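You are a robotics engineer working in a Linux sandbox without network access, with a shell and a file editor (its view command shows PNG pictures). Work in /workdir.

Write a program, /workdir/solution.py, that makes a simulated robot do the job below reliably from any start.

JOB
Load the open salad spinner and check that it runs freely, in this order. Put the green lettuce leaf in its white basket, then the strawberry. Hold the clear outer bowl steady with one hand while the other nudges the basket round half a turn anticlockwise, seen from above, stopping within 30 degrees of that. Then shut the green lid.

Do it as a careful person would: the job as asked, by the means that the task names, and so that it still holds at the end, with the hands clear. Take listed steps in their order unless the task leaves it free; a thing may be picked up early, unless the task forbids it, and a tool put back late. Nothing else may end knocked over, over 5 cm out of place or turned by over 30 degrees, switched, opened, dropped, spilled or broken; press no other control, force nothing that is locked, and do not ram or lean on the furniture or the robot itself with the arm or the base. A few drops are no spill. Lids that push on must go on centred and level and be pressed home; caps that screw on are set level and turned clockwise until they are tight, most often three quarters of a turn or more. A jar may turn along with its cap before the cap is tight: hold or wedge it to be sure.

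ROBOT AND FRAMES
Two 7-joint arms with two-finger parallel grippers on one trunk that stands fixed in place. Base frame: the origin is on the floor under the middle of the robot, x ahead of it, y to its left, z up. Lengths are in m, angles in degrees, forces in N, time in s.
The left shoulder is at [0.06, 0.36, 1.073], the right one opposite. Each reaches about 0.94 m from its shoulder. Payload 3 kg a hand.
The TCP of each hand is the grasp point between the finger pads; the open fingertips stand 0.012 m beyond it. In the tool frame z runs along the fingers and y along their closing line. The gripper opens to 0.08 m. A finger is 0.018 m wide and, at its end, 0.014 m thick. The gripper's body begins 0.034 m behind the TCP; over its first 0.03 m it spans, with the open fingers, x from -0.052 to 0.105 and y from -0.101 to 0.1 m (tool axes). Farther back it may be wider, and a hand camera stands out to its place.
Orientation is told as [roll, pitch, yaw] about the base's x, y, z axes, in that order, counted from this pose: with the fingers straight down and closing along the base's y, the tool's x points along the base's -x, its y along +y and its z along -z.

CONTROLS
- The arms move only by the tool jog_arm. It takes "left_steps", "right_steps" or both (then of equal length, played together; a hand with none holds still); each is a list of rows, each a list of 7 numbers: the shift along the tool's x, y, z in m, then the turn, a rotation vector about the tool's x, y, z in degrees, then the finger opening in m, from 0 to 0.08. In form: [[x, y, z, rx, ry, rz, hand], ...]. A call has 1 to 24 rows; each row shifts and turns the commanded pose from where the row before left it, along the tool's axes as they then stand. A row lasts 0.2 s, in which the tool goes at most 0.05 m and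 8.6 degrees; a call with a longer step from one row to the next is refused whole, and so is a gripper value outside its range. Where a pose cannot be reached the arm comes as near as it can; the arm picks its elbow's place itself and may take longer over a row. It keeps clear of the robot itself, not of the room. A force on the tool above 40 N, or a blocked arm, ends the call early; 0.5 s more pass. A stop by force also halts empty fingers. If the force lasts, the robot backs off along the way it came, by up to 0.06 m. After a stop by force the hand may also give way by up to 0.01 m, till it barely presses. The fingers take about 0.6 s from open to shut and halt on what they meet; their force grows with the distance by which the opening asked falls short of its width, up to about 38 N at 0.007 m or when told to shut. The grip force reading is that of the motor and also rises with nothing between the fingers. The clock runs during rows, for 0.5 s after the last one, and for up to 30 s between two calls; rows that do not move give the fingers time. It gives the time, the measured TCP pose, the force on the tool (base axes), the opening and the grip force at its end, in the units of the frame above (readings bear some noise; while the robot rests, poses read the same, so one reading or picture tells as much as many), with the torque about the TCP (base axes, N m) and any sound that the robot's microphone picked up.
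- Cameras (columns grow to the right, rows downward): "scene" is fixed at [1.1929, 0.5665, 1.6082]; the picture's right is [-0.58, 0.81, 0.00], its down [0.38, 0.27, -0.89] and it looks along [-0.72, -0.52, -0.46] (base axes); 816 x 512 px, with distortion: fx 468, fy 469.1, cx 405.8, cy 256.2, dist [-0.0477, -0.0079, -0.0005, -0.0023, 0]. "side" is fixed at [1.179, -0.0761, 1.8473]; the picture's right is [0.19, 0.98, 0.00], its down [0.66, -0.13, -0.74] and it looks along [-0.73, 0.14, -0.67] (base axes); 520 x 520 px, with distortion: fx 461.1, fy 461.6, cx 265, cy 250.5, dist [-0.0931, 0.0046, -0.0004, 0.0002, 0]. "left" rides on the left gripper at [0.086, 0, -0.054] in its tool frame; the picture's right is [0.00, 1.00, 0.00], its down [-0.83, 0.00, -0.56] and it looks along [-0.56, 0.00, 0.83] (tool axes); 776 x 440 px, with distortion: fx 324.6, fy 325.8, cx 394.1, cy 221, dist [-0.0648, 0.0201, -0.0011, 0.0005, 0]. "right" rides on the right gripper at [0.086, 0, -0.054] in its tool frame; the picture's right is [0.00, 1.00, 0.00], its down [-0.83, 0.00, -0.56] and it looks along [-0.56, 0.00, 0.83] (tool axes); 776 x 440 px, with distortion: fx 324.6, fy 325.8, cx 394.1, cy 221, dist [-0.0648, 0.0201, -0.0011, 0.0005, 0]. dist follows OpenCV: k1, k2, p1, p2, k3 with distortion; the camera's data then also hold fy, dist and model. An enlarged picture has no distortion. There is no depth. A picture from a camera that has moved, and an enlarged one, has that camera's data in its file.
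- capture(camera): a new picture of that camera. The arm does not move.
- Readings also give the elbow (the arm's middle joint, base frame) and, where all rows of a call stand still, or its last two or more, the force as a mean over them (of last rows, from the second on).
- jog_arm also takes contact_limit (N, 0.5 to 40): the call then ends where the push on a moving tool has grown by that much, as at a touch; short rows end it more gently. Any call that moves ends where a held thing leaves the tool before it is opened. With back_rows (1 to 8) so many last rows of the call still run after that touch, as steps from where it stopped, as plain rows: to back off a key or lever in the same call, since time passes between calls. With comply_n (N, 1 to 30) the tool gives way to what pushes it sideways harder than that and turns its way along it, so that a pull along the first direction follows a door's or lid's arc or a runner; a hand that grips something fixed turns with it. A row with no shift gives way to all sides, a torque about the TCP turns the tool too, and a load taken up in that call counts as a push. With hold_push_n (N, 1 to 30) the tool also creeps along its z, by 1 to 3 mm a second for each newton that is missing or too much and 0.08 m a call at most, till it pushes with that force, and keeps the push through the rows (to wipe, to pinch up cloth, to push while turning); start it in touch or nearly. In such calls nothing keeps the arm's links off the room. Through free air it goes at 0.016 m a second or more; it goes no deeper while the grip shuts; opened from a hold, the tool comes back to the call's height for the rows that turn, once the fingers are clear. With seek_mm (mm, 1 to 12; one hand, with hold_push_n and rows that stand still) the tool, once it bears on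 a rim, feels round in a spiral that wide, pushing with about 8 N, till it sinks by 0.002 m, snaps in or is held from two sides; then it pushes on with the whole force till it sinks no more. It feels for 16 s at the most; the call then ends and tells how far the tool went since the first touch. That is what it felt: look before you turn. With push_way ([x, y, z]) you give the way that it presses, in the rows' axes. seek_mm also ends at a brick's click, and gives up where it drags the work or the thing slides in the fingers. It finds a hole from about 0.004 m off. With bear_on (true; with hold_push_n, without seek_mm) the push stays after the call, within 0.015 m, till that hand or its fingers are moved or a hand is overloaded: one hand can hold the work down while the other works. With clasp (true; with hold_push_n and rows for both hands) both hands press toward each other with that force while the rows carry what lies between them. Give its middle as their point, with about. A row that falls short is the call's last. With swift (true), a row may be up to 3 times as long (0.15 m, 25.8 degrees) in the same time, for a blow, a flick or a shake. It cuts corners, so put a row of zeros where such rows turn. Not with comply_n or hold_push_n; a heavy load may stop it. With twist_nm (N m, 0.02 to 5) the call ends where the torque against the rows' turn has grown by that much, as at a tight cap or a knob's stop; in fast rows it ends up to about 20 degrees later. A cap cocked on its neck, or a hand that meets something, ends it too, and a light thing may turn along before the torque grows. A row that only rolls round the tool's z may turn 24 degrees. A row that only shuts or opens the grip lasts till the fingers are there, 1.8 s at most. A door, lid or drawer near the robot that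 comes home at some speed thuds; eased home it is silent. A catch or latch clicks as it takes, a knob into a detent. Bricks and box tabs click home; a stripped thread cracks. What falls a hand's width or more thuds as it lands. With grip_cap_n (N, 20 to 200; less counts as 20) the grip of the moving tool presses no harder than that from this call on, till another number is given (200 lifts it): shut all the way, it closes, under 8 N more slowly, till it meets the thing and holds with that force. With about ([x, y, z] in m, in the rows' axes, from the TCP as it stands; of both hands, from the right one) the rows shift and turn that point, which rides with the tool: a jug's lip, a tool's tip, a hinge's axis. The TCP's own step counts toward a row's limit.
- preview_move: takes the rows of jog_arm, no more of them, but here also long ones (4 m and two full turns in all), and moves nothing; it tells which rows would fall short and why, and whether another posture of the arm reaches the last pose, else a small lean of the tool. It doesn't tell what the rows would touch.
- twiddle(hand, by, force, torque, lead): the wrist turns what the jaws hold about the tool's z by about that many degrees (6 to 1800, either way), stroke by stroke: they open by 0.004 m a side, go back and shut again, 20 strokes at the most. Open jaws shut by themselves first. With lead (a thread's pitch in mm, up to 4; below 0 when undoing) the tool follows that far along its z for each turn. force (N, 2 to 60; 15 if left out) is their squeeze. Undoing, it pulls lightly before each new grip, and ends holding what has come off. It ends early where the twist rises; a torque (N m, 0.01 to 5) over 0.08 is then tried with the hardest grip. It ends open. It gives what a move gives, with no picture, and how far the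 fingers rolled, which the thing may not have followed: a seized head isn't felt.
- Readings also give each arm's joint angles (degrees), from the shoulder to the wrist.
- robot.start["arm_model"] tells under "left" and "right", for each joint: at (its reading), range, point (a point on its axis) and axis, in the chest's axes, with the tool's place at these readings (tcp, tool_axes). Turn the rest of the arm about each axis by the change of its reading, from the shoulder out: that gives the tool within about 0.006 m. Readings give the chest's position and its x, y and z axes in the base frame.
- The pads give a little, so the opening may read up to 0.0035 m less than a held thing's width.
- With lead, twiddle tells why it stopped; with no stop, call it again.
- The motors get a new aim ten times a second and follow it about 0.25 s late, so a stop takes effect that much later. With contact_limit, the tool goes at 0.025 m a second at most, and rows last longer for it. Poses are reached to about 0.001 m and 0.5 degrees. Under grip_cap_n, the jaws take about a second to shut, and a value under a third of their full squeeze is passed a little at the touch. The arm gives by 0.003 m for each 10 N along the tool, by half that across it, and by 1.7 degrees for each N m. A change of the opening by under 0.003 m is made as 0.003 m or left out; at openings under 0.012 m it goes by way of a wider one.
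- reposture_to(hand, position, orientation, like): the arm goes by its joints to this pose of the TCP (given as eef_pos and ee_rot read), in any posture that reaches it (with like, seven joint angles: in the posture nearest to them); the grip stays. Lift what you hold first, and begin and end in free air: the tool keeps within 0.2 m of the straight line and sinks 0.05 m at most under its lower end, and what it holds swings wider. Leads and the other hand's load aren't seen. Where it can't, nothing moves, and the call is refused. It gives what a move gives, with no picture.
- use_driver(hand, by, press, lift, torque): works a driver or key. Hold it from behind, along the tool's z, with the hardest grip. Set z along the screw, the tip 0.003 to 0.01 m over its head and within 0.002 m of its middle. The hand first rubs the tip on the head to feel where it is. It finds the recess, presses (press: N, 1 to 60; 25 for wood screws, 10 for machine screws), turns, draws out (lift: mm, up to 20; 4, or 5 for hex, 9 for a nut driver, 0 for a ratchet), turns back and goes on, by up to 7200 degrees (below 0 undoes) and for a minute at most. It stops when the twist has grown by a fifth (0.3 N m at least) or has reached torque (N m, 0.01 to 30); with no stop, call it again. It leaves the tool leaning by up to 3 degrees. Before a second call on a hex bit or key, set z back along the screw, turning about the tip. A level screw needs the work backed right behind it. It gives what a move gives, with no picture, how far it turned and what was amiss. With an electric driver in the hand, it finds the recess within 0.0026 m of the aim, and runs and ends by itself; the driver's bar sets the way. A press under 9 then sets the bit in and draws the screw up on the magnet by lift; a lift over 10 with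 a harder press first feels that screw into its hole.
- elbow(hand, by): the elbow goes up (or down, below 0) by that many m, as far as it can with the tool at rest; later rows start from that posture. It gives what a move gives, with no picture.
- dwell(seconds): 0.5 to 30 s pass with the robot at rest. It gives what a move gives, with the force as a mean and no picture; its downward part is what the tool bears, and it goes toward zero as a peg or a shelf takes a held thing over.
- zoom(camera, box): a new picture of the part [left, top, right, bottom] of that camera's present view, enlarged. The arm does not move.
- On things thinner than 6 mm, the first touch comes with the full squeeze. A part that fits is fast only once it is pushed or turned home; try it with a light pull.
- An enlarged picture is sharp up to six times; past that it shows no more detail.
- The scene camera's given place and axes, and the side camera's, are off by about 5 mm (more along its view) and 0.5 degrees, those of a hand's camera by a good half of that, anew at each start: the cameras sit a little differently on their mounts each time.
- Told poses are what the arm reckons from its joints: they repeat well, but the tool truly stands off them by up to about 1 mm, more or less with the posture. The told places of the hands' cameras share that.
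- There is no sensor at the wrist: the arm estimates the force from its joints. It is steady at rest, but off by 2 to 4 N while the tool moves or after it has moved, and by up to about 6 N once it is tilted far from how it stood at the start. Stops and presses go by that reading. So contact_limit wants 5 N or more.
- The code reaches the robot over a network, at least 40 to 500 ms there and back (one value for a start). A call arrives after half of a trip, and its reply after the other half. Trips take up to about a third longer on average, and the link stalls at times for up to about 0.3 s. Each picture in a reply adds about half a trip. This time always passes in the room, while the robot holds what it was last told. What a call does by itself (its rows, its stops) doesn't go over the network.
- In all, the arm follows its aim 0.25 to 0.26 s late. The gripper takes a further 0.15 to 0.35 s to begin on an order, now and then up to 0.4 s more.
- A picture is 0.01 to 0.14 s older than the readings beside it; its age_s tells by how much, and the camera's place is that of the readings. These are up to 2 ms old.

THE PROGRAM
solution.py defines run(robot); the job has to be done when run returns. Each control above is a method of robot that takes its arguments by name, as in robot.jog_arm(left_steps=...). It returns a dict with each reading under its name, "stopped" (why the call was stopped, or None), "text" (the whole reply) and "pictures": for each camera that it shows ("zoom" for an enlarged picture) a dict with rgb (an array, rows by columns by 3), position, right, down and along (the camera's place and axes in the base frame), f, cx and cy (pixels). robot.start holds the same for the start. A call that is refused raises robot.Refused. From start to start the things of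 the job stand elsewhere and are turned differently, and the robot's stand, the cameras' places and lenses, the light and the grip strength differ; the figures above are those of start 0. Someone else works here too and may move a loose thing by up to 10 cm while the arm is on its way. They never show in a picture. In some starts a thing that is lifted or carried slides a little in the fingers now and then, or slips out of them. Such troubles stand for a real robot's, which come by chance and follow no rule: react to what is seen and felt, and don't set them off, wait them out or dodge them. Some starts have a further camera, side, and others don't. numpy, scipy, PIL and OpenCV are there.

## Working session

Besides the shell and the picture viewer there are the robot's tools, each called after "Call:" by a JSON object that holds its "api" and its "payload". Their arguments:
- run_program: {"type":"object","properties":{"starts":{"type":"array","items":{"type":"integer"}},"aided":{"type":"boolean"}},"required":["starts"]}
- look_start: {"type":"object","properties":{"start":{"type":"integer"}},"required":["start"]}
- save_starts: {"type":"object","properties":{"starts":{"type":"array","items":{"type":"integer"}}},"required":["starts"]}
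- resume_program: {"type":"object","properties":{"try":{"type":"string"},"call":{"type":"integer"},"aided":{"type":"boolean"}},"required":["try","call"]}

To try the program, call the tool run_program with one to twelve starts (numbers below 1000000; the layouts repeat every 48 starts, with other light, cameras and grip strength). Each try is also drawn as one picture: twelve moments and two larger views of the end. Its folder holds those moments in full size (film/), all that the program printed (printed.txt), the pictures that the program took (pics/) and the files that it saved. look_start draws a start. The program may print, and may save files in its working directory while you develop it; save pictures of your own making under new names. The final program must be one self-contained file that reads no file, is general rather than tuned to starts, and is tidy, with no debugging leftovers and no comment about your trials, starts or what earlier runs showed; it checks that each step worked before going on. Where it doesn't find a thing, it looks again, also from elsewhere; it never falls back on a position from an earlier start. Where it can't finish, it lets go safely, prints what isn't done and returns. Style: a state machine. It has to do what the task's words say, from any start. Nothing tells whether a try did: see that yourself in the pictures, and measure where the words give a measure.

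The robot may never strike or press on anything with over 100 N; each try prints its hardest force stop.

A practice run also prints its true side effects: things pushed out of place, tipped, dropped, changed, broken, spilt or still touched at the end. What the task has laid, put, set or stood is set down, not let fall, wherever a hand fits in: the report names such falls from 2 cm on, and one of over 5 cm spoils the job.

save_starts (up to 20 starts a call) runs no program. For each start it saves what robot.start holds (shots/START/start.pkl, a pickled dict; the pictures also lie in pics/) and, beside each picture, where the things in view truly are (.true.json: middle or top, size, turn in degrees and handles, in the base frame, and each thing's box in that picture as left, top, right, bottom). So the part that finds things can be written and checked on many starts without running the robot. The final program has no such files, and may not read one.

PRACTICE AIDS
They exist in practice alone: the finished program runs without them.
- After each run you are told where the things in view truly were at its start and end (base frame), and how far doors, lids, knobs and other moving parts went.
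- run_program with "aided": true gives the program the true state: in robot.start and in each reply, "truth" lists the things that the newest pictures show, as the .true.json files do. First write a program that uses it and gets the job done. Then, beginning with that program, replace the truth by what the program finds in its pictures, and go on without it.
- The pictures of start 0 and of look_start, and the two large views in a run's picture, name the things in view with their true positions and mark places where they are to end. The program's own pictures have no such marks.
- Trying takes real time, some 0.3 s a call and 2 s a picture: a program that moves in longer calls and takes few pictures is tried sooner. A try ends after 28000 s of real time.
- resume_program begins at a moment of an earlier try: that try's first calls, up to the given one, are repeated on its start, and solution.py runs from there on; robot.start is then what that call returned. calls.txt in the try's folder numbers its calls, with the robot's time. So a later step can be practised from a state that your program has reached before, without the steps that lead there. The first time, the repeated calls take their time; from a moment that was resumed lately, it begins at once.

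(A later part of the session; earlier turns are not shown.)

```bash
cd /workdir; cat src/f_job.py
```

```text
# ---------------------------------------------------------------- the job

OTHER = {"left": "right", "right": "left"}
TOUCH = 6.0                           # N: what stops a guarded move
FAINT = 0.5                           # N: the least grip force that tells of something between the fingers
PATIENCE = 12                         # how often any one state may be entered
LOOKOUTS = [(hand, outward) for outward in (0, -30, 35) for hand in HANDS]
SURROUNDINGS = np.array([(0, 0.25, 0), (0, -0.25, 0), (0, 0.45, 0), (0, -0.45, 0), (-0.2, 0, 0), (0.2, 0, 0)])


class Job:
    """A state machine: each state does one step, checks it, and gives the next state."""

    def __init__(self, robot):
        self.rig = Rig(robot)
        self.rng = np.random.default_rng(0)
        self.views = self.rig.first_views
        self.spinner = None
        self.lying = {}               # where each food was last seen on the counter
        self.clear_spots = []         # places on the counter that are known to be free of other things
        self.grasp = None             # the plan by which the food in hand was taken
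        self.load = ()                # spheres round that food (tool frame)
        self.holder = None            # the hand on the bowl's rim
        self.next_plan = None         # what one state has planned for the next
        self.way_out = {}             # for each hand that is among things, the poses that lead out
        self.loaded = []
        self.contents = self.contents_at_first = None
        self.turned = 0.0

    def run(self):
        state, visits = self.survey, Counter()
        while state:
            visits[state] += 1
            if visits[state] > PATIENCE:
                state = self.give_up
            dev_state(self, state)  # dev
            try:
                state = state()
            except (Trouble, self.rig.robot.Refused) as trouble:
                print(f"{state.__name__}: {trouble}")
                state = None if state == self.give_up else self.recover
        undone = [f"putting the {food.name} in the basket" for food in (LEAF, BERRY) if food not in self.loaded]
        undone += ["turning the basket"] * self.needs_turn + ["shutting the lid"] * (not self.lid_shut)
        print("Not done: " + ", ".join(undone) + "." if undone else "The job is done.")
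        dev_end(self)  # dev

    @property
    def food(self):
        """The food whose turn it is."""
        return next((food for food in (LEAF, BERRY) if food not in self.loaded), None)

    @property
    def needs_turn(self):
        return bool(abs(self.turned - np.pi) > rad(15))

    @property
    def lid_shut(self):
        return self.spinner is not None and self.spinner.lid < rad(10)

    # ------------------------------------------------------------ moving

    def world(self, hand, other_postures=None, without=None):
        other = self.rig.arms[OTHER[hand]]
        outline = other.outline(self.rig.posture(other.hand) if other_postures is None else other_postures)
        lying = [ball for food, seen in self.lying.items() if food is not without for ball in food.balls(seen)]
        return World(self.rig.arms[hand], outline, self.spinner, lying, self.clear_spots)

    def plan(self, hand, move, beside=None, present=None, without=None):
        """The best plan for a move, with the other arm at rest or in the postures beside."""
        world = self.world(hand, resting(self.rig.arms[OTHER[hand]]) if beside is None else beside, without)
        plan = search(world, move, self.rig.posture(hand) if present is None else present, self.rng)
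        dev_plan(plan, move)  # dev
        return plan

    def adapt(self, plan, move, without=None):
        """A plan like this one that suits the move as it now is."""
        world, present = self.world(plan.hand, without=without), self.rig.posture(plan.hand)
        same = assess(world, move, plan.numbers[None], present[None], present, 8)[0]
        if same.fault > plan.fault + 0.001:
            same = min(same, refine(world, move, [same], present, self.rng, 0.03), key=lambda plan: plan.rank)
        dev_plan(same, move)  # dev
        return same

    def travel(self, hand, goal):
        """Take an arm through free air to a posture."""
        start = self.rig.posture(hand)
        if effort(goal - start) < 0.02:
            return
        load = self.load if self.carries(hand) else ()
        chain = route(self.world(hand), start, goal, self.rng, self.rig.opening[hand], load)
        if chain is None:
            raise Trouble(f"no clear way for the {hand} arm")
        for a, b in zip(chain, chain[1:]):
            for q in np.linspace(a, b, int(effort(b - a) / 0.8) + 2)[1:]:
                self.rig.swing(hand, q)
                self.check_load()

    def park(self, hand):
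        self.travel(hand, resting(self.rig.arms[hand]))

    def begin(self, plan, make_move, look, without=None):
        """Go to a plan's start and look from there, till what is seen no longer changes it much.  Gives the plan."""
        for _ in range(4):
            if not plan.usable:
                raise Trouble(f"the {plan.hand} hand has no room for it")
            self.travel(plan.hand, plan.postures[0])
            look(plan.hand)
            plan = self.adapt(plan, make_move(), without)
            if plan.usable and effort(plan.postures[0] - self.rig.posture(plan.hand)) < 0.1:
                return plan
        raise Trouble("things keep moving")

    def enter(self, plan, first, last, short=0.0):
        """Go along a part of a plan, noting the way back.  A touch may stop the hand that much short of its end."""
        positions, rots = plan.positions[:last + 1], plan.rots[:last + 1]
        why = self.rig.jog(plan.hand, positions[first:], rots[first:], contact_limit=TOUCH)
        left = norm(positions - self.rig.told[plan.hand][0])
        passed = max(np.argmin(left), 1)
        self.way_out[plan.hand] = positions[passed - 1::-1], rots[passed - 1::-1]
        if why and left[-1] > short:
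            raise Trouble(why)

    def withdraw(self, hand):
        """Back a hand out along the way it came."""
        if hand in self.way_out:
            positions, rots = self.way_out.pop(hand)
            why = self.rig.jog(hand, positions, rots, step=0.015)
            if why and self.carries(hand):            # a call also ends where the food slips
                reached = np.argmin(norm(positions - self.rig.told[hand][0]))
                why = self.rig.jog(hand, positions[reached:], rots[reached:], contact_limit=TOUCH)
            if why:
                raise Trouble(why)

    def let_go(self, hand):
        self.rig.grip(hand, self.rig.read(hand, "finger_gap") + 0.012)
        if self.carries(hand):
            self.grasp = None
        self.withdraw(hand)

    def carries(self, hand):
        return self.grasp is not None and self.grasp.hand == hand

    def squeeze(self, hand, food):
        """Close on soft food till a light touch holds it: each try backs off, and ends a millimetre narrower."""
        for opening in np.arange(food.width + 0.004, 0.7 * food.width, -0.001):
            self.rig.grip(hand, opening + 2 * JAW_STEP)
            if any(self.rig.narrow(hand) > food.grip for _ in range(2)):
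                return
        raise Trouble(f"the {food.name} is not between the fingers")

    def still_carries(self):
        """Whether the food is in hand.  Where the touch has faded, the fingers follow it up."""
        hand = self.grasp.hand
        if self.rig.read(hand, "grasp_force") > FAINT:
            return True
        if any(self.rig.grip(hand, self.rig.opening[hand]) > FAINT for _ in range(2)):
            return True
        while self.rig.opening[hand] > 0.6 * self.food.width:
            if self.rig.narrow(hand) > FAINT:
                return True
        self.grasp = None
        return False

    def check_load(self):
        if self.grasp and not self.still_carries():
            raise Trouble(f"the {self.food.name} has slipped out")

    def check_pinch(self, *_):
        if not 0.001 < self.rig.read(self.holder, "finger_gap") < 0.008:
            raise Trouble("the bowl is not held")

    # ------------------------------------------------------------ looking

    def look_at(self, target, distances, slant):
        """A picture of a place, from whichever hand can get one."""
        for hand in sorted(HANDS, key=lambda hand: norm(self.rig.pose(hand)[0] - target)):
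            plan = self.plan(hand, looking(target, self.spinner, distances, slant))
            if plan.rank < 8:
                self.park(OTHER[hand])
                self.travel(hand, plan.postures[0])
                return self.rig.view(hand)
        return None

    def set_spinner(self, spinner):
        if spinner is None:
            raise Trouble("the spinner is not where it was")
        self.spinner = spinner
        dev_spinner(spinner)  # dev

    def check_ring(self, hand):
        self.set_spinner(centre_on_ring(self.rig.view(hand), self.spinner))

    def check_tab(self, hand):
        self.set_spinner(face_by_lid(self.rig.view(hand), self.spinner))

    def check_food(self, hand):
        """Set the food's place right from a close picture."""
        food, before = self.food, self.lying[self.food]
        seen = [s for s in sightings(self.rig.view(hand), food, self.spinner) if norm(s.position - before.position) < 0.15]
        if not seen:
            raise Trouble(f"the {food.name} is not where it was")
        seen = max(seen, key=lambda s: s.weight)
        self.note(food, replace(seen, axis=before.axis + wrap(2 * (seen.axis - before.axis)) / 2))

    def note(self, food, seen):
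        self.lying[food] = seen
        self.clear_spots.append(seen.position)
        dev_food(food, seen)  # dev

    # ------------------------------------------------------------ states

    def survey(self):
        """Find the spinner, and the food as far as it shows."""
        known = self.spinner
        for hand, outward in [(None, None)] + LOOKOUTS:
            if hand:
                self.park(OTHER[hand])
                self.travel(hand, resting(self.rig.arms[hand], outward))
                self.views.append(self.rig.view(hand))
            spinner, score = find_spinner(self.views, known)
            dev_print("    spinner score %.2f" % score)  # dev
            if known and spinner.is_like(known):
                self.set_spinner(known)
                break
            if score > 0.5 or self.spinner is None:
                self.set_spinner(spinner)
            if score > 1.0:
                break
        else:
            self.spinner = known or self.spinner
            raise Trouble("the spinner is nowhere to be seen")
        self.lying = {}
        for food in (LEAF, BERRY):
            if food not in self.loaded and not (self.grasp and food is self.food):
                seen = find_food(self.views, food, self.spinner)
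                if seen and seen.eyes > 1:
                    self.note(food, seen)
        return self.choose()

    def choose(self):
        """The state for the first step that is still to do."""
        if self.lid_shut:
            return self.give_up if self.food or self.needs_turn else self.retire
        if self.grasp:
            return self.place
        if self.food:
            return self.pick if self.food in self.lying else self.seek
        if not self.contents:
            return self.inspect
        return self.hold if self.needs_turn else self.shut

    def seek(self):
        """Look for the food from above: in the basket, where it seems to lie, and all round the spinner."""
        food, views = self.food, []
        self.inspect()
        if self.food is not food:
            return self.choose()
        hint = find_food(self.views, food, self.spinner)
        spots = sorted(self.spinner.centre + COUNTER_Z * Z + SURROUNDINGS, key=self.spinner.to_lid)
        for target in ([hint.position] if hint else []) + spots:
            views += filter(None, [self.look_at(target, (0.4, 0.55), rad(35))])
            seen = find_food(views, food, self.spinner)
            if seen and seen.weight > 0.5:
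                self.note(food, seen)
                return self.pick
        raise Trouble(f"the {food.name} is nowhere to be seen")

    def grasping(self):
        return grasping(self.food, self.lying[self.food])

    def as_held(self, grasp):
        """Spheres round the food that a grasp takes, in the tool frame."""
        balls = self.food.balls(self.lying[self.food])
        return np.c_[(balls[:, :3] - grasp.positions[-1]) @ grasp.rots[-1], balls[:, 3]]

    def placing(self, load):
        taken = [self.contents.length_of(food) for food in self.loaded if self.contents.holds(food)]
        return placing(self.food, load, self.spinner, taken)

    def pick(self):
        """Take the food with the hand that can best take it and put it in."""
        food, options = self.food, []
        for hand in sorted(HANDS, key=lambda hand: norm(self.rig.arms[hand].shoulder - self.lying[food].position)):
            grasp = self.plan(hand, self.grasping(), without=food)
            if grasp.usable:
                place = self.plan(hand, self.placing(self.as_held(grasp)), present=grasp.postures[0], without=food)
                options.append((grasp, place))
                if sum(plan.rank for plan in options[-1]) < 6:
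                    break
        if not options:
            raise Trouble(f"the {food.name} is out of reach")
        grasp, place = min(options, key=lambda pair: 2 * pair[0].rank + pair[1].rank)
        hand = grasp.hand
        self.park(OTHER[hand])
        self.rig.grip(hand, self.grasping().opening)
        grasp = self.begin(grasp, self.grasping, self.check_food, food)
        aim = self.lying[food]
        self.enter(grasp, 0, 3)
        self.check_food(hand)
        if norm(self.lying[food].position - aim.position) > 0.009 or abs(self.lying[food].axis - aim.axis) > rad(15):
            raise Trouble(f"the {food.name} has been moved")
        self.enter(grasp, 4, 5, short=0.004)
        self.squeeze(hand, food)
        self.grasp, self.load, self.next_plan = grasp, self.as_held(grasp), place
        del self.lying[food]
        self.withdraw(hand)
        self.check_load()
        return self.place

    def place(self):
        """Lower the food into the basket and let go of it there."""
        hand = self.grasp.hand
        plan, self.next_plan = self.next_plan or self.plan(hand, self.placing(self.load)), None
        plan = self.begin(plan, lambda: self.placing(self.load), self.check_ring)
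        self.enter(plan, 0, 6, short=0.015)
        dev_view(self.rig, hand)  # dev
        self.let_go(hand)
        return self.inspect

    def inspect(self):
        """Look into the basket: what lies in it, and how far it has gone round."""
        view = self.look_at(self.spinner.centre + FLOOR_Z * Z, (0.28, 0.42), rad(22))
        self.set_spinner(view and centre_on_ring(view, self.spinner))
        self.set_spinner(face_by_lid(view, self.spinner) or self.spinner)
        self.contents = Contents(view, self.spinner)
        self.loaded = [food for food in (LEAF, BERRY) if food in self.loaded or self.contents.holds(food)]
        if not self.food:
            self.contents_at_first = self.contents_at_first or self.contents
            self.turned = self.contents.turned_since(self.contents_at_first, self.turned)
        dev_contents(self, self.contents)  # dev
        return self.choose()

    def plan_both(self, holder):
        """Plans for one hand to hold the bowl and the other to nudge the basket, clear of each other."""
        hands, moves, samples = (holder, OTHER[holder]), (holding(self.spinner), nudging(self.spinner)), []
        for hand, move in zip(hands, moves):
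            world = self.world(hand, resting(self.rig.arms[OTHER[hand]]))
            samples.append(sample(world, move, self.rig.posture(hand), self.rng)[:250])
        nudgers = np.array([self.rig.arms[hands[1]].outline(plan.postures[[2, 5]]) for plan in samples[1]])
        costs = np.array([plan.cost + 150 * plan.fault for plan in samples[1]])

        def together(hold):
            room = (to_spheres(nudgers[..., :3], self.rig.arms[holder].outline(hold.postures[-1])) - nudgers[..., 3]).min(1)
            return hold.cost + 150 * hold.fault + (costs + 80 * (0.05 - room).clip(0)).min()

        nudge = self.plan(hands[1], moves[1], min(samples[0], key=together).postures[-1])
        return self.plan(holder, moves[0], nudge.postures[[0, 2, 5]]), nudge

    def hold(self):
        """Pinch the rim of the outer bowl."""
        hold, nudge = min(map(self.plan_both, HANDS), key=lambda pair: pair[0].rank + pair[1].rank)
        self.holder, self.next_plan = hold.hand, nudge
        self.park(nudge.hand)
        self.rig.grip(hold.hand, holding(self.spinner).opening)
        hold = self.begin(hold, lambda: holding(self.spinner), self.check_ring)
        self.enter(hold, 0, 3, short=0.002)
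        self.rig.grip(hold.hand, 0.0)
        self.check_pinch()
        return self.nudge

    def nudge(self):
        """Feel for the basket's ring, and take it round in short strokes by what is missing of half a turn."""
        hand, self.contents = self.next_plan.hand, None
        self.rig.grip(hand, 0.0)
        plan = self.begin(self.next_plan, lambda: nudging(self.spinner), self.check_pinch)
        self.enter(plan, 0, 1)
        self.way_out[hand] = plan.positions[1::-1], plan.rots[1::-1]
        spot, rot = plan.positions[2], plan.rots[2]
        touched = self.rig.jog(hand, [spot - 0.005 * Z], [rot], step=0.002, contact_limit=5)
        height = self.rig.told[hand][0][2] - spot[2]
        if not touched or height > 0.004:
            raise Trouble("the basket's ring was not felt")
        self.rig.move(hand, [spot + 0.012 * Z], [rot])
        spot = spot + (min(height, 0.001) - 0.0012) * Z
        count = int(abs(np.pi - self.turned) / STROKE + 0.9)
        stroke = (np.pi - self.turned) / count
        swings = turn(Z, STROKE / 2 + stroke * np.linspace(-0.5, 0.5, 11))
        arc, rots = self.spinner.centre + swings @ (spot - self.spinner.centre), swings @ rot
        for _ in range(count):
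            self.rig.move(hand, arc[[5, 0, 0, 0, 0]] + np.outer((0.012, 0.012, 0.003, 0, 0), Z), rots[[5, 0, 0, 0, 0]])
            self.turned += stroke
            self.rig.move(hand, arc, rots)
            self.rig.move(hand, arc[-1] + np.outer((0.003, 0.012), Z), rots[[-1, -1]])
            self.check_pinch()
        self.next_plan = None
        self.withdraw(hand)
        self.let_go(self.holder)
        return self.inspect

    def shutting(self):
        return shutting(self.spinner, (0.0, rad(40)))

    def shut(self):
        """Lead the lid down by its tab, and ease it home."""
        plan = min((self.plan(hand, self.shutting()) for hand in HANDS), key=lambda plan: plan.rank)
        hand = plan.hand
        self.park(OTHER[hand])
        self.rig.grip(hand, self.shutting().opening)
        plan = self.begin(plan, self.shutting, self.check_tab)
        self.enter(plan, 0, 2)
        self.rig.grip(hand, TAB_WIDTH + 0.004)
        if self.rig.grip(hand, TAB_WIDTH - 0.002) < 2:
            raise Trouble("the lid's tab is not between the fingers")
        dev_view(self.rig, hand)  # dev
        if not self.rig.jog(hand, plan.positions[3:-2], plan.rots[3:-2], step=0.012):
            dev_view(self.rig, hand)  # dev
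            self.rig.jog(hand, [plan.positions[-2] - 0.005 * Z], [plan.rots[-2]], step=0.003, contact_limit=TOUCH)
        dev_view(self.rig, hand)  # dev
        position, rot = self.rig.told[hand]
        self.way_out[hand] = [position - 0.05 * rot[:, 2]], [rot]
        self.spinner = replace(self.spinner, lid=0.0)
        self.let_go(hand)
        return self.check_lid

    def check_lid(self):
        views = self.rig.fixed_views() + [self.rig.view(hand) for hand in HANDS]
        self.spinner = replace(self.spinner, lid=lid_angle(views, self.spinner))
        view = self.look_at(self.spinner.centre + HINGE_Z * Z, (0.3, 0.45), rad(45))
        self.spinner = replace(self.spinner, lid=lid_angle(views + [view] * bool(view), self.spinner))
        dev_print("    lid angle", np.degrees(self.spinner.lid))  # dev
        return self.choose()

    def retire(self):
        for hand in HANDS:
            self.park(hand)

    def free_hands(self):
        """Get the hands out of whatever they were doing.  Food that is held stays in hand."""
        self.next_plan = None
        for hand in reversed(list(self.way_out)):
            if self.carries(hand) and self.still_carries():
                self.withdraw(hand)
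            else:
                self.let_go(hand)
        if self.grasp:
            self.still_carries()

    def recover(self):
        """Free the hands and take stock again."""
        self.free_hands()
        if self.spinner.lid < rad(45):
            return self.check_lid
        self.views = self.rig.fixed_views() + [self.rig.view(hand) for hand in HANDS]
        return self.survey

    def give_up(self):
        """Put back what is in hand, and clear away."""
        self.free_hands()
        if self.grasp:
            self.travel(self.grasp.hand, self.grasp.postures[0])
            self.enter(self.grasp, 0, 5, short=0.03)
            self.let_go(self.grasp.hand)
        return self.retire()


def run(robot):
    Job(robot).run()
```

```bash
cd /workdir; cat src/b_vision.py
```

```text
# ---------------------------------------------------------------- vision

# Where the dark pad meets the light finger, on the open finger at +y (tool frame).
PAD_EDGES = np.array([[[0.0062, 0.05074, 0.0072], [0.0062, 0.05082, -0.0036]],
                      [[0.0062, 0.04724, -0.0068], [0.0062, 0.04224, -0.0118]]])


class View:
    """One picture with its camera and the colour maps drawn from it."""

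    def __init__(self, picture, shift=0.0, fixed=False):
        self.position = np.asarray(picture["position"]) + shift
        self.axes = np.array([picture[k] for k in ("right", "down", "along")])
        self.focal = np.array([picture["f"], picture.get("fy", picture["f"])])
        self.middle = np.array([picture["cx"], picture["cy"]])
        self.dist = np.array(picture.get("dist", np.zeros(5)), float)
        self.fixed = fixed
        self.rgb = cv2.GaussianBlur(np.asarray(picture["rgb"], np.float32), (0, 0), 0.7)
        hue, saturation, value = cv2.split(cv2.cvtColor(self.rgb, cv2.COLOR_RGB2HSV))
        self.light = np.log(self.rgb.min(2) + 15)
        self.green = (np.clip((32 - np.abs(hue - 94)) / 6, 0, 1) * np.clip((saturation - 0.2) / 0.12, 0, 1)
                      * np.clip((value - 35) / 20, 0, 1))
        self.leafy = (np.abs(hue - 88) < 26) & (saturation > 0.3) & (value > 70)
        self.red = ((hue < 9) | (hue > 340)) & (saturation > 0.5) & (value > 50)

    def project(self, points):
        """Pixel places of points; those out of the lens's field land far outside the picture."""
        d = (points - self.position) @ self.axes.T
        depth = np.maximum(d[..., 2], 1e-3)
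        x, y = d[..., 0] / depth, d[..., 1] / depth
        r2 = np.minimum(x * x + y * y, 2.5)
        k1, k2, p1, p2, k3 = self.dist
        scale = 1 + r2 * (k1 + r2 * (k2 + r2 * k3))
        inside = r2 < 2.5
        bent = np.stack([x * scale + inside * (2 * p1 * x * y + p2 * (r2 + 2 * x * x)),
                         y * scale + inside * (2 * p2 * x * y + p1 * (r2 + 2 * y * y))], -1)
        return np.clip(self.middle + self.focal * bent, -2e4, 2e4)

    def rays(self, pixels):
        """Directions through pixels, of unit depth."""
        matrix = np.array([[self.focal[0], 0, self.middle[0]], [0, self.focal[1], self.middle[1]], [0, 0, 1]])
        flat = cv2.undistortPoints(np.asarray(pixels, float).reshape(-1, 1, 2), matrix, self.dist)[:, 0]
        return np.c_[flat, np.ones(len(flat))] @ self.axes

    def shows(self, pixels):
        return ((pixels > 1) & (pixels < np.array(self.light.shape[::-1]) - 2)).all(-1)

    @staticmethod
    def sample(image, pixels):
        return map_coordinates(image, [pixels[..., 1], pixels[..., 0]], output=np.float32, order=1, mode="nearest")

    def across(self, points, tangents):
        """Pixel places of points on a curve, and the curve's unit normals in the picture."""
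        pixels = self.project(points)
        way = unit(self.project(points + 1e-3 * tangents) - pixels)
        return pixels, np.stack([way[..., 1], -way[..., 0]], -1)

    def pixels_for(self, size, points):
        return np.maximum(size * self.focal[0] / norm(points - self.position), 1.5)[..., None]


def climb(score, start, spans, rounds, count=7):
    """The best point of score, by ever finer grids round the best one so far."""
    best, spans = np.array(start, float), np.array(spans, float)
    for _ in range(rounds):
        tried = best + grid(*(np.linspace(-s, s, count) for s in spans))
        values = score(tried)
        best, spans = tried[np.argmax(values)], spans * 3 / count
    return best, values.max()


def mount_error(picture, position, rot):
    """How far a hand's camera sits from its told place (tool axes), from the look of the open fingers."""
    view = View(picture)
    along = np.linspace(0, 1, 10)[:, None, None]
    edge = (PAD_EDGES[:, 0] + along * np.diff(PAD_EDGES, axis=1)[:, 0]).reshape(-1, 3)
    way = np.tile(unit(np.diff(PAD_EDGES, axis=1)[:, 0]), (10, 1))
    points, tangents = (np.r_[v, v * (1, -1, 1)] for v in (edge, way))
    side = np.sign(points[:, 1:2])

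    def score(shifts):
        pixels, normal = view.across(position + (points - shifts[:, None]) @ rot.T, tangents @ rot.T)
        step = (view.sample(view.light, pixels + 1.2 * side * normal)
                - view.sample(view.light, pixels - 1.2 * side * normal))
        return np.tanh(step / 0.6).mean(1)

    rough, _ = climb(score, np.zeros(3), [0.009] * 3, 1, count=31)
    shift, value = climb(score, rough, [0.0008] * 3, 3)
    return shift if value > 0.45 else np.zeros(3)


def ring_score(view, centres, width=0.0038):
    """How well a thin white ring shows round each of these axes."""
    a = np.linspace(0, 2 * np.pi, 72, endpoint=False)
    points = centres[:, None] + RING_R * heading(a) + RING_Z * Z
    pixels, normal = view.across(points, heading(a + np.pi / 2))
    aside = normal * view.pixels_for(width, points)
    on, before, after = (view.sample(view.light, pixels + k * aside) for k in (0, -1, 1))
    return (np.tanh((on - np.maximum(before, after)) / 0.25).clip(0) * view.shows(pixels)).mean(1)


def lid_score(view, centres, facings, angles, width=0.004):
    """How well the edge of a green disc shows, for each of these places of the lid."""
    hinge, radial, lateral, top = (v[..., None, :] for v in lid_frame(centres, facings, angles))
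    a = np.linspace(0.25, 2 * np.pi - 0.25, 48)[:, None]
    middle, out = hinge + HINGE_R * radial, np.cos(a) * radial + np.sin(a) * lateral
    sight = middle + LID_R * out - view.position
    face = -np.sign((sight * out).sum(-1) * (sight * top).sum(-1))[..., None]
    points = middle + LID_R * out + face * LID_HALF * top
    pixels, normal = view.across(points, np.cos(a) * lateral - np.sin(a) * radial)
    normal *= np.sign(((pixels - view.project(middle)) * normal).sum(-1))[..., None]
    score = 0
    for k in (0.5, 1.0):
        aside = k * normal * view.pixels_for(width, points)
        score = score + view.sample(view.green, pixels - aside) - view.sample(view.green, pixels + aside)
    return (score / 2 * view.shows(pixels)).mean(-1)


def fit_spinner(views, guess, span, swing):
    """The spinner's place near a guess that suits the pictures best, and its score."""
    def score(tried, width):
        centres = tried * (1, 1, 0)
        return sum((0.5 if view.fixed else 1.0) * (lid_score(view, centres, tried[:, 2], guess.lid, width)
                                                   + 2 * ring_score(view, centres)) for view in views)

    best, _ = climb(lambda t: score(t, span / 2), [*guess.centre[:2], guess.facing], [span, span, swing], 2)
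    best, value = climb(lambda t: score(t, 0.004), best, [span / 3, span / 3, swing / 3], 3)
    return Spinner(best * (1, 1, 0), wrap(best[2]), guess.lid), value


def lid_angle(views, spinner):
    """How far the lid stands open."""
    angles = np.linspace(0, LID_OPEN, 106)
    return angles[np.argmax(sum(lid_score(view, spinner.centre, spinner.facing, angles) for view in views))]


def find_spinner(views, known=None):
    """Search for the spinner: wide open anywhere, or with its lid moved where it is known.  Gives it with its score."""
    hinge, radial, _, _ = lid_frame(np.zeros(3), 0.0, LID_OPEN)
    setback, _, height = hinge + HINGE_R * radial
    middles = grid(np.arange(0.1, 1.2, 0.02), np.arange(-1.0, 1.0, 0.02), [height])
    votes = sum(view.sample(view.green, view.project(middles)) * view.shows(view.project(middles)) for view in views)
    middles = middles[votes >= min(0.5 * votes.max(), 1.5)][:1500]
    facings = np.tile(np.linspace(-np.pi, np.pi, 30, endpoint=False), len(middles))
    centres = np.repeat(middles, 30, 0) * (1, 1, 0) - setback * heading(facings)
    scores = sum(lid_score(view, centres, facings, LID_OPEN, 0.025) for view in views)
    fits = [fit_spinner(views, replace(known, lid=lid_angle(views, known)), 0.012, rad(4))] if known else []
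    for _ in range(4):
        i = np.argmax(scores)
        fits.append(fit_spinner(views, Spinner(centres[i], facings[i]), 0.03, rad(10)))
        scores[norm(centres - centres[i]) < 0.06] = -np.inf
    return max(fits, key=lambda fit: fit[1])


def centre_on_ring(view, spinner):
    """The spinner with its axis set right from a close picture, or None where the ring does not show there."""
    def score(tried):
        return ring_score(view, np.c_[tried, np.zeros(len(tried))])

    rough, _ = climb(score, spinner.centre[:2], [0.018] * 2, 1, count=25)
    best, value = climb(score, rough, [0.002] * 2, 3)
    dev_print("    ring score %.2f" % value)  # dev
    if value > 0.15 and norm(best - spinner.centre[:2]) < 0.015:
        return replace(spinner, centre=np.r_[best, 0])
    return None


def face_by_lid(view, spinner):
    """The spinner with its facing set right from a close picture, or None where the lid's edge does not show there."""
    (facing,), value = climb(lambda tried: lid_score(view, spinner.centre, tried[:, 0], spinner.lid),
                             [spinner.facing], [rad(5)], 2, count=21)
    dev_print("    lid score %.2f" % value)  # dev
    return replace(spinner, facing=facing) if value > 0.1 else None


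@dataclass(frozen=True)
class Sighting:
    position: np.ndarray
    axis: float                       # the direction of the thing's length
    weight: float = 1.0
    eyes: int = 1                     # from how many places it was seen


def hidden_by_lid(view, spinner):
    mask = np.zeros(view.light.shape, np.uint8)
    for part in spinner.outlines():
        part = part[(part - view.position) @ view.axes[2] > 0.01]
        if len(part) > 2:
            cv2.fillConvexPoly(mask, cv2.convexHull(view.project(part).astype(np.int32)), 1)
    return mask > 0


def sightings(view, food, spinner, ground=COUNTER_Z):
    """Patches of the picture that have this food's colour, and about its size if they lie on the ground."""
    hidden = hidden_by_lid(view, spinner)
    mask = (view.leafy & ~hidden if food is LEAF else view.red).astype(np.uint8)
    mask = cv2.morphologyEx(cv2.morphologyEx(mask, cv2.MORPH_CLOSE, np.ones((3, 3))), cv2.MORPH_OPEN, np.ones((2, 2)))
    count, labels, stats, _ = cv2.connectedComponentsWithStats(mask)
    near_lid = cv2.dilate(hidden.astype(np.uint8), np.ones((3, 3))) > 0
    found = []
    for label in np.flatnonzero(stats[:, cv2.CC_STAT_AREA] >= 20)[1:]:
        rows, columns = np.nonzero(labels == label)
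        pixels = np.c_[columns, rows] - 0.5
        rays = view.rays(pixels)
        if unit(rays)[:, 2].max() > -0.05:
            continue
        depth = (ground + food.height / 2 - view.position[2]) / rays[:, 2]
        if food is LEAF:
            points = view.position + depth[:, None] * rays
            position = np.average(points, 0, depth ** 3)
            spread, axes = np.linalg.eigh(np.cov(points[:, :2].T, aweights=depth ** 3))
            misfit = np.log(4 * np.sqrt(spread + 1e-9) / (food.width, food.length)) / (0.35, 0.25)
            axis = np.arctan2(axes[1, 1], axes[0, 1])
            skew = np.average(((points - position) @ heading(axis)) ** 3, 0, depth ** 3) / spread[1] ** 1.5
            position = position - np.clip(0.036 * skew, -0.01, 0.01) * heading(axis)      # to its widest place
        else:
            solid = norm(rays) ** -3 / view.focal.prod()
            sight = unit(np.average(unit(rays), 0, solid))
            distance = (ground + food.height / 2 - view.position[2]) / sight[2]
            position, axis = view.position + distance * sight, 0.0
            outline = 4 * np.sqrt(np.linalg.eigvalsh(np.cov(unit(rays).T))[1:] + 1e-9)
            sizes = np.r_[2 * np.sqrt(solid.sum() / np.pi), outline] * distance
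            misfit = np.log(sizes / (0.029, 0.027, 0.032)) / 0.3
        cut = near_lid[rows, columns].any() or not view.shows(pixels).all()
        weight = np.exp(-0.5 * (misfit ** 2).sum()) * (0.5 if cut else 1.0)
        if weight > 0.02 and position[0] > 0.1 and norm(position[:2]) < 1.25:
            found.append(Sighting(position, axis, weight))
    return found


def find_food(views, food, spinner):
    """The place on the counter where most pictures agree that the food lies, or None."""
    seen = [(s, view) for view in views for s in sightings(view, food, spinner)
            if 0.1 < norm(s.position[:2] - spinner.centre[:2]) < 0.8]
    best = None
    for one, _ in seen:
        group = [(s, view) for s, view in seen if norm(s.position - one.position) < 0.04]
        eyes = len({tuple(view.position.round(1)) for _, view in group})
        support = sum(s.weight for s, _ in group) + 0.3 * (eyes - 1)
        if support > 0.3 and (best is None or support > best.weight):
            trust = np.array([s.weight * ((view.position - s.position)[2] / norm(view.position - s.position) ** 2) ** 2
                              * (0.3 if view.fixed else 1.0) for s, view in group])
            axis = np.angle(trust @ np.exp(2j * np.array([s.axis for s, _ in group]))) / 2
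            best = Sighting(np.average([s.position for s, _ in group], 0, trust), axis, support, eyes)
    return best


class Contents:
    """What a picture from above shows in the basket, mapped by radius and bearing."""
    RADII, BEARINGS = np.arange(0.001, 0.088, 0.002), rad(np.arange(360.0))
    SPOTS = RADII[:, None, None] * heading(BEARINGS)
    AREAS = RADII[:, None] * 0.002 * rad(1)

    def __init__(self, view, spinner):
        self.centre, self.maps = spinner.centre, {}
        for food, mask in ((LEAF, view.leafy & ~hidden_by_lid(view, spinner)), (BERRY, view.red)):
            pixels = view.project(spinner.centre + self.SPOTS + (FLOOR_Z + food.height / 2) * Z)
            share = view.sample(mask.astype(np.float32), pixels) * view.shows(pixels)
            self.maps[food] = share * self.AREAS / (np.pi / 4 * food.length * food.width)

    def holds(self, food):
        return self.maps[food].sum() > 0.25

    def length_of(self, food):
        """The two ends of the food's middle line."""
        spots, weights = self.SPOTS.reshape(-1, 3), self.maps[food].ravel()
        spread, axes = np.linalg.eigh(np.cov(spots.T, aweights=weights))
        return self.centre + np.average(spots, 0, weights) + np.outer((-1.5, 1.5), np.sqrt(spread[2]) * axes[:, 2])

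    def turned_since(self, before, expected):
        """The angle near the expected one by which the contents have gone round, anticlockwise."""
        match = 0.1 * np.cos(self.BEARINGS - expected)
        for food, worth in ((LEAF, 1.0), (BERRY, 0.5)):
            now, then = (np.fft.rfft(np.sqrt(contents.maps[food])) for contents in (self, before))
            match = match + worth * np.fft.irfft(now * then.conj()).sum(0)
        return expected + wrap(self.BEARINGS[np.argmax(match)] - expected)
```

```bash
cd /workdir; cat src/c_arm.py
```

```text
# ---------------------------------------------------------------- the arms and what is round them

def mirrored(spheres, signs):
    return np.r_[spheres, spheres * (*signs, 1)]


# The right arm's links behind joints 3 to 6, from the shoulder, with the arm straight up.  The left is its mirror image.
LINKS = {2: beads(((0, 0, 0.14), (0, 0, 0.22), 0.065, 2), ((0.05, 0.04, 0.28), (0.083, 0.055, 0.316), 0.062, 2)),
         3: beads(((0.083, -0.055, 0.316), (0.03, -0.025, 0.38), 0.062, 2), ((0, 0, 0.385), (0, 0, 0.48), 0.062, 3)),
         4: beads(((0, 0.025, 0.53), (0, 0.07, 0.57), 0.045, 2), ((0, 0.085, 0.61), (0, 0.09, 0.65), 0.036, 2),
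                  ((0, 0.075, 0.70), (0, 0.03, 0.70), 0.056, 2)),
         5: beads(((0, -0.005, 0.70), (-0.045, 0, 0.70), 0.052, 2), ((-0.088, 0, 0.665), (-0.088, 0, 0.715), 0.054, 2))}
# The gripper without its fingers, in the tool frame.
PALM = np.r_[
    beads(((0, -0.084, -0.052), (0, 0.084, -0.052), 0.018, 13), ((0, -0.068, -0.09), (0, 0.068, -0.09), 0.03, 5),
          ((-0.036, 0, -0.061), (-0.036, 0, -0.072), 0.018, 2), ((0.045, 0, -0.098), (0.07, 0, -0.086), 0.016, 2),
          ((0.092, 0, -0.068), (0.092, 0, -0.068), 0.022, 1), ((0, 0, -0.125), (0, 0, -0.155), 0.048, 2)),
    mirrored(beads(((0, 0.084, -0.068), (0, 0.084, -0.10), 0.0185, 3),
                   ((-0.011, 0.094, -0.042), (0.011, 0.094, -0.042), 0.006, 2),
                   ((-0.048, 0.012, -0.05), (-0.048, 0.012, -0.05), 0.005, 1)), (1, -1, 1))]
BULGE = beads(((-0.012, 0.06, -0.135), (0.012, 0.06, -0.135), 0.028, 2))      # on the left wrist; mirrored on the right
# The whole hand, coarsely.
HULL = beads(((0, -0.072, -0.072), (0, 0.072, -0.072), 0.044, 4), ((0.092, 0, -0.068), (0.092, 0, -0.068), 0.024, 1),
             ((0, 0, -0.135), (0, 0, -0.135), 0.06, 1), ((0, -0.015, -0.012), (0, 0.015, -0.012), 0.025, 2))
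FINGER = beads(((0, 0.007, 0.003), (0, 0.008, -0.009), 0.009, 2), ((0, 0.013, -0.024), (0, 0.013, -0.024), 0.013, 1))
ROOMY_RANGES = rad([[-120, 120], [-85, 92], [-150, 150], [34, 165], [-155, 155], [-25, 170], [-200, 110]])


class Arm:
    """One arm's kinematics, for many postures at once."""

    def __init__(self, hand, start):
        model = start["arm_model"][hand]
        chest, axes = np.array(start["chest position"]), np.array(start["chest axes"])
        self.hand, self.side = hand, 1 if hand == "left" else -1
        self.points, self.axes = chest + np.array(model["point"]) @ axes, unit(np.array(model["axis"]) @ axes)
        rots, shifts = self.frames(-rad(model["at"]))
        self.tcp = rots[6] @ (chest + np.array(model["tcp"]) @ axes) + shifts[6]
        self.tool = rots[6] @ (np.array(model["tool_axes"]) @ axes).T
        self.points, self.axes = apply(rots, self.points) + shifts, apply(rots, self.axes)
        self.shoulder = self.points[0]
        self.links = {joint: spheres * (1, -self.side, 1, 1) + (*self.shoulder, 0) for joint, spheres in LINKS.items()}
        self.palm = np.r_[PALM, BULGE * (1, self.side, 1, 1)]
        self.radii = np.concatenate([spheres[:, 3] for spheres in LINKS.values()])
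        self.senses = np.sign(self.axes.sum(1))
        self.low, self.high = np.clip(ROOMY_RANGES.T, *rad(model["range"]).T)

    def frames(self, q):
        """The rotations and shifts that take each link from the straight arm to these postures."""
        rots, shifts = [np.eye(3)], [np.zeros(3)]
        for joint in range(7):
            rots.append(rots[-1] @ turn(self.axes[joint], q[..., joint]))
            shifts.append(shifts[-1] + (rots[-2] - rots[-1]) @ self.points[joint])
        return np.stack(rots[1:], -3), np.stack(shifts[1:], -2)

    def pose(self, q, frames=None):
        rots, shifts = frames or self.frames(q)
        return rots[..., 6, :, :] @ self.tcp + shifts[..., 6, :], rots[..., 6, :, :] @ self.tool

    def reach(self, q, position, rot, steps, free=False):
        """Move postures to poses by the least joint motion.  Gives them, and by how much they miss."""
        for step in range(steps + 1):
            rots, shifts = self.frames(q)
            tcp, tool = self.pose(q, (rots, shifts))
            swing = np.cross(tool, rot, axis=-2).sum(-1) / 2
            angle = np.arctan2(norm(swing), ((tool * rot).sum((-1, -2)) - 1) / 2)
            error = np.concatenate([position - tcp, 0.2 * angle[..., None] * unit(swing)], -1)
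            if step == steps:
                return q, norm(error)
            axes = apply(rots, self.axes)
            effect = np.concatenate([np.cross(axes, tcp[..., None, :] - apply(rots, self.points) - shifts), 0.2 * axes], -1)
            damping = (1e-5 + 0.05 * norm(error) ** 2)[..., None, None] * np.eye(6)
            change = (effect @ np.linalg.solve(effect.swapaxes(-1, -2) @ effect + damping, error[..., None]))[..., 0]
            q = q + change if free else np.clip(q + change, self.low, self.high)

    def follow(self, q, positions, rots):
        """The postures that jogging through these poses leads to, and the worst miss or overrun of a range."""
        postures, fault = [], 0
        for i in range(positions.shape[-2]):
            q, miss = self.reach(q, positions[..., i, :], rots[..., i, :, :], 2, free=True)
            postures.append(q)
            fault = np.maximum(fault, miss + 0.1 * np.maximum(self.low - q, q - self.high).max(-1).clip(0))
        return np.stack(postures, -2), fault

    def guesses(self, rng, positions):
        """Postures with the elbow up that point roughly at these places."""
        q = rng.normal(rad([0, 35, 0, 80, 0, 80, -45]), rad([30, 20, 45, 20, 60, 40, 90]), (len(positions), 7))
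        way = positions - self.shoulder
        q[:, 0] += self.senses[0] * np.arctan2(way[:, 1], way[:, 0]) - 0.5 * q[:, 2]
        return np.clip(q, self.low, self.high)

    def spheres(self, q, *on_tool):
        """Centres and radii of the spheres round the links, and of each further set that rides on the tool."""
        rots, shifts = self.frames(q)
        tcp, tool = self.pose(q, (rots, shifts))
        links = np.concatenate([s[:, :3] @ rots[..., j, :, :].swapaxes(-1, -2) + shifts[..., j, None, :]
                                for j, s in self.links.items()], -2)
        return [(links, self.radii)] + [(s[:, :3] @ tool.swapaxes(-1, -2) + tcp[..., None, :], s[:, 3]) for s in on_tool]

    def outline(self, q):
        """Coarse spheres round the arm in one posture, or in several."""
        return np.vstack([np.c_[centres.reshape(-1, 3), np.resize(radii, centres.size // 3)]
                          for centres, radii in self.spheres(q, HULL)])


def to_spheres(points, spheres):
    if not len(spheres):
        return np.ones(points.shape[:-1])
    return (cdist(spheres[:, :3], points.reshape(-1, 3)) - spheres[:, 3:]).min(0).reshape(points.shape[:-1])


class World:
    """What one arm has to keep clear of.

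    Beyond the job's things the counter bears others that are not modelled, so straying there counts as a risk.
    """
    TRUNK = np.r_[beads(((-0.05, 0, 0.8), (-0.05, 0, 1.45), 0.05, 9), ((-0.04, -0.06, 1.49), (-0.04, 0.06, 1.49), 0.06, 3)),
                  mirrored(beads(((0.06, 0.36, 0.85), (0.06, 0.36, 0.95), 0.09, 2)), (1, -1, 1))]
    CLUTTER_Z = COUNTER_Z + 0.26
    WAYS = heading(np.linspace(0, 2 * np.pi, 24, endpoint=False))

    def __init__(self, arm, other_arm, spinner, lying=(), free_spots=()):
        self.arm, self.spinner = arm, spinner
        self.robot = np.r_[other_arm, self.TRUNK]
        self.lying = np.array(lying)
        free = np.array([[*arm.shoulder, 0.5], [*arm.shoulder * (1, -1, 1), 0.5], [*spinner.centre, LID_R + 0.06],
                         *([*spot, 0.06] for spot in free_spots)])
        self.bounds = (self.WAYS @ free[:, :3].T + free[:, 3]).max(1, keepdims=True)

    def judge(self, q, opening, load=(), touches="", lid=None):
        """For each posture: the least room beyond the needed margins, and a cost for narrow or risky places."""
        fingers = np.vstack([mirrored(FINGER + (0, opening / 2, 0, 0), (1, -1, 1)), *load])
        links, hull, palm, fingers = self.arm.spheres(q, HULL, self.arm.palm, fingers)
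        lid = None if lid is None else lid[..., None]
        things = {"counter": lambda p: np.minimum(p[..., 2] - COUNTER_Z, to_spheres(p, self.lying) - 0.004),
                  "bowl": self.spinner.to_bowl, "lid": lambda p: self.spinner.to_lid(p, lid) - 0.005}

        def room(part, *distances):
            return np.minimum.reduce([(distance(part[0]) - part[1]).min(-1) for distance in distances])

        close = np.minimum(room(palm, *things.values()), room(fingers, *(things[k] for k in things if k != touches))) - 0.003
        wide = np.minimum.reduce([room(links, *things.values()) - 0.010,
                                  room(hull, lambda p: norm(p - self.arm.shoulder) - 0.16),
                                  *(room(part, lambda p: to_spheres(p, self.robot)) - 0.02 for part in (links, hull))])
        stray = 0
        for centres, radii in (links, hull):
            beyond = (self.WAYS @ centres.reshape(-1, 3).T - self.bounds).max(0).reshape(centres.shape[:-1]) + radii
            depth = np.maximum(np.minimum(beyond, self.CLUTTER_Z - centres[..., 2] + radii), beyond - 0.17)
            stray = np.maximum(stray, depth.max(-1))
        unease = 0.6 * np.exp(-close.clip(0) / 0.005) + 1.5 * np.exp(-wide.clip(0) / 0.015) + (stray / 0.03) ** 2
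        return np.minimum(close, wide), unease


# ---------------------------------------------------------------- planning

@dataclass(frozen=True)
class Move:
    """A family of tool paths.  path(*numbers) gives positions, rotations and a cost of its own."""
    path: object
    bounds: list
    opening: float
    load: object = ()                 # spheres round what the fingers hold (tool frame)
    touches: str = ""                 # what the fingers may touch
    lid: object = None                # gives the lid's angles along the path, where the move changes them


@dataclass(frozen=True)
class Plan:
    hand: str
    numbers: np.ndarray
    positions: np.ndarray
    rots: np.ndarray
    postures: np.ndarray
    cost: float
    fault: float                      # by how much it misses a pose or cuts into a margin

    @property
    def sound(self):
        return self.fault < 0.0006

    @property
    def usable(self):
        return self.fault < 0.004

    @property
    def rank(self):
        return self.cost if self.sound else 1000 + self.fault


def effort(change):
    return norm(change * (1.0, 1.0, 0.8, 0.8, 0.5, 0.5, 0.3))


def assess(world, move, numbers, seeds, present, steps):
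    """Plans for these members of a move's family, each begun in the posture that its seed leads to."""
    positions, rots, cost = move.path(*numbers.T)
    first, _ = world.arm.reach(seeds, positions[:, 0], rots[:, 0], steps)
    postures, fault = world.arm.follow(first, positions, rots)
    slack, unease = np.full(len(numbers), -0.1), np.zeros(len(numbers))
    near = np.flatnonzero(fault <= max(0.03, np.quantile(fault, 0.1)))
    lid = move.lid and move.lid(*numbers[near].T)
    room, narrow = world.judge(postures[near], move.opening, move.load, move.touches, lid)
    slack[near], unease[near] = room.min(1), narrow.max(1) + 0.6 * np.exp(-room[:, 0].clip(0) / 0.015)
    cost = cost + unease + 0.25 * effort(first - present) + 0.3 * effort(np.diff(postures, axis=1)).sum(1)
    return [Plan(world.arm.hand, *plan) for plan in zip(numbers, positions, rots, postures, cost, fault + (-slack).clip(0))]


def sample(world, move, present, rng):
    """Plans from all over a move's family, the most promising first."""
    low, high = np.array(move.bounds).T
    numbers = rng.uniform(low, high, (2000, len(low)))
    plans = assess(world, move, numbers, world.arm.guesses(rng, move.path(*numbers.T)[0][:, 0]), present, 14)
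    return sorted(plans, key=lambda plan: plan.cost + 150 * plan.fault)


def refine(world, move, leaders, present, rng, spread=0.12):
    """The best plan that an evolution strategy finds from these; the weaker lines die out on the way."""
    low, high = np.array(move.bounds).T
    scale = np.r_[np.minimum(high - low, 2.0), 3.0]      # the last number swivels the elbow
    tribes = [(0.0, plan.numbers, plan.postures[0], spread ** 2 * np.eye(len(scale))) for plan in leaders]
    fittest = []
    for generation in range(32):
        if generation in (6, 12, 20):
            tribes = sorted(tribes, key=lambda tribe: tribe[0])[:(len(tribes) + 1) // 2]
            if generation > 6 and min(plan.rank for plan in fittest) < 1.2:
                break
        size = min(256 // len(tribes), 48)
        _, means, postures, spreads = (np.array(part) for part in zip(*tribes))
        steps = rng.normal(size=(len(tribes), size, len(scale))) @ np.linalg.cholesky(spreads).swapaxes(1, 2)
        numbers = (means[:, None] + steps[..., :-1] * scale[:-1]).clip(low, high).reshape(-1, len(low))
        seeds = (postures[:, None] + steps[..., -1:] * scale[-1] * np.eye(7)[2]).reshape(-1, 7)
        plans = assess(world, move, numbers, seeds, present, 5)
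        fittest.append(min(plans, key=lambda plan: plan.rank))
        fitness = np.reshape([plan.cost + 200 * 1.1 ** generation * plan.fault for plan in plans], (-1, size))
        for i, elite in enumerate(np.argsort(fitness)[:, :size // 4]):
            chosen = [plans[i * size + k] for k in elite]
            tribes[i] = (fitness[i, elite].mean(), np.mean([plan.numbers for plan in chosen], 0), chosen[0].postures[0],
                         0.65 * spreads[i] + 0.38 * steps[i, elite].T @ steps[i, elite] / len(elite))
    return min(fittest, key=lambda plan: plan.rank)


def search(world, move, present, rng):
    """The best plan for a move, from leaders in unlike postures.  A hard move gets a second go."""
    found = []
    while not found or (len(found) < 2 and found[0].rank > 4 and found[0].fault < 0.03):
        leaders = []
        for plan in sample(world, move, present, rng)[:300]:
            if len(leaders) < 16 and all(effort(plan.postures[0] - other.postures[0]) > 0.45 for other in leaders):
                leaders.append(plan)
        found.append(refine(world, move, leaders, present, rng))
    return min(found, key=lambda plan: plan.rank)


def route(world, start, goal, rng, opening, load=()):
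    """Postures from start to goal, joined by straight joint moves that keep clear.  None if none is found."""
    arm = world.arm
    ends = np.array([start, goal])
    least = min(0.006, world.judge(ends, opening, load)[0].min() - 0.002)
    places = arm.pose(ends)[0] + 1e-6 * np.eye(2, 3)

    def risk(q):
        room, unease = world.judge(q, opening, load)
        tcp, tool = arm.pose(q)
        cost = unease + 6 * np.exp(-room.clip(0) / 0.015) + 2 * (1 + tool[..., 2, 2])
        if len(load):                 # carry it low, and over the counter between the two ends
            cost = cost + (to_segment(tcp, *places) / 0.1) ** 2
        return np.where(room >= least, cost, np.inf)

    def cheapest(nodes, joins):
        """The cheapest chain from the first node to the last along these joins, with its price."""
        i, j = np.nonzero(np.triu(joins | joins.T, 1))
        lengths, prices = effort(nodes[j] - nodes[i]), np.zeros(joins.shape)
        for part in np.array_split(np.arange(len(i)), len(i) // 300 + 1):
            counts = (lengths[part] / 0.035).astype(int) + 2
            q = np.vstack([np.linspace(nodes[i[k]], nodes[j[k]], count) for k, count in zip(part, counts)])
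            risks = np.add.reduceat(risk(q), np.cumsum(counts) - counts) / counts
            prices[i[part], j[part]] = np.where(np.isfinite(risks), 0.25 + lengths[part] * (1 + risks), 0)
        reached, before = dijkstra(prices, directed=False, indices=len(nodes) - 1, return_predecessors=True)
        chain = [0]
        while before[chain[-1]] >= 0:
            chain.append(before[chain[-1]])
        return nodes[chain], reached[0]

    def shortened(chain):
        """The chain, improved by trying postures near it."""
        for spread in (0.15, 0.08):
            nodes = np.repeat(chain, [1] + [9] * (len(chain) - 2) + [1], 0)
            loose = np.r_[False, (np.diff(nodes, axis=0) == 0).all(1)]
            nodes[loose] = (nodes[loose] + spread * rng.normal(size=nodes[loose].shape)).clip(arm.low, arm.high)
            stage = np.cumsum(~loose)
            chain, _ = cheapest(nodes, np.isin(stage[:, None] - stage, (1, 2)) | np.outer(~loose, ~loose))
        return chain

    chain, price = cheapest(ends, np.ones((2, 2), bool))
    if price < 0.4 + 2 * effort(goal - start):
        return chain
    for count, spread in ((150, 0.05), (500, 0.13), (800, 0.16), (1200, 0.22)):
        share = rng.uniform(-0.2, 1.2, (count, 1)).clip(0, 1)
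        nodes = start + share * (goal - start) + spread * rng.random((count, 1)) * rng.normal(0, (2, 2, 3, 2, 3, 3, 7), (count, 7))
        aside = spread * np.c_[rng.normal(0, 0.8, (count, 2)), rng.uniform(-0.3, 3, count)]
        nodes = nodes.clip(arm.low, arm.high)
        nodes = arm.reach(nodes, places[0] + share * (places[1] - places[0]) + aside, arm.pose(nodes)[1], 6)[0]
        nodes = np.r_[[start], nodes[np.isfinite(risk(nodes))], [goal]]
        order = np.argsort(np.argsort(effort(nodes[:, None] - nodes)))
        chain, price = cheapest(nodes, order <= np.r_[100, np.full(len(nodes) - 2, 7), 100][:, None])
        if np.isfinite(price):
            return shortened(chain)
    return None
```

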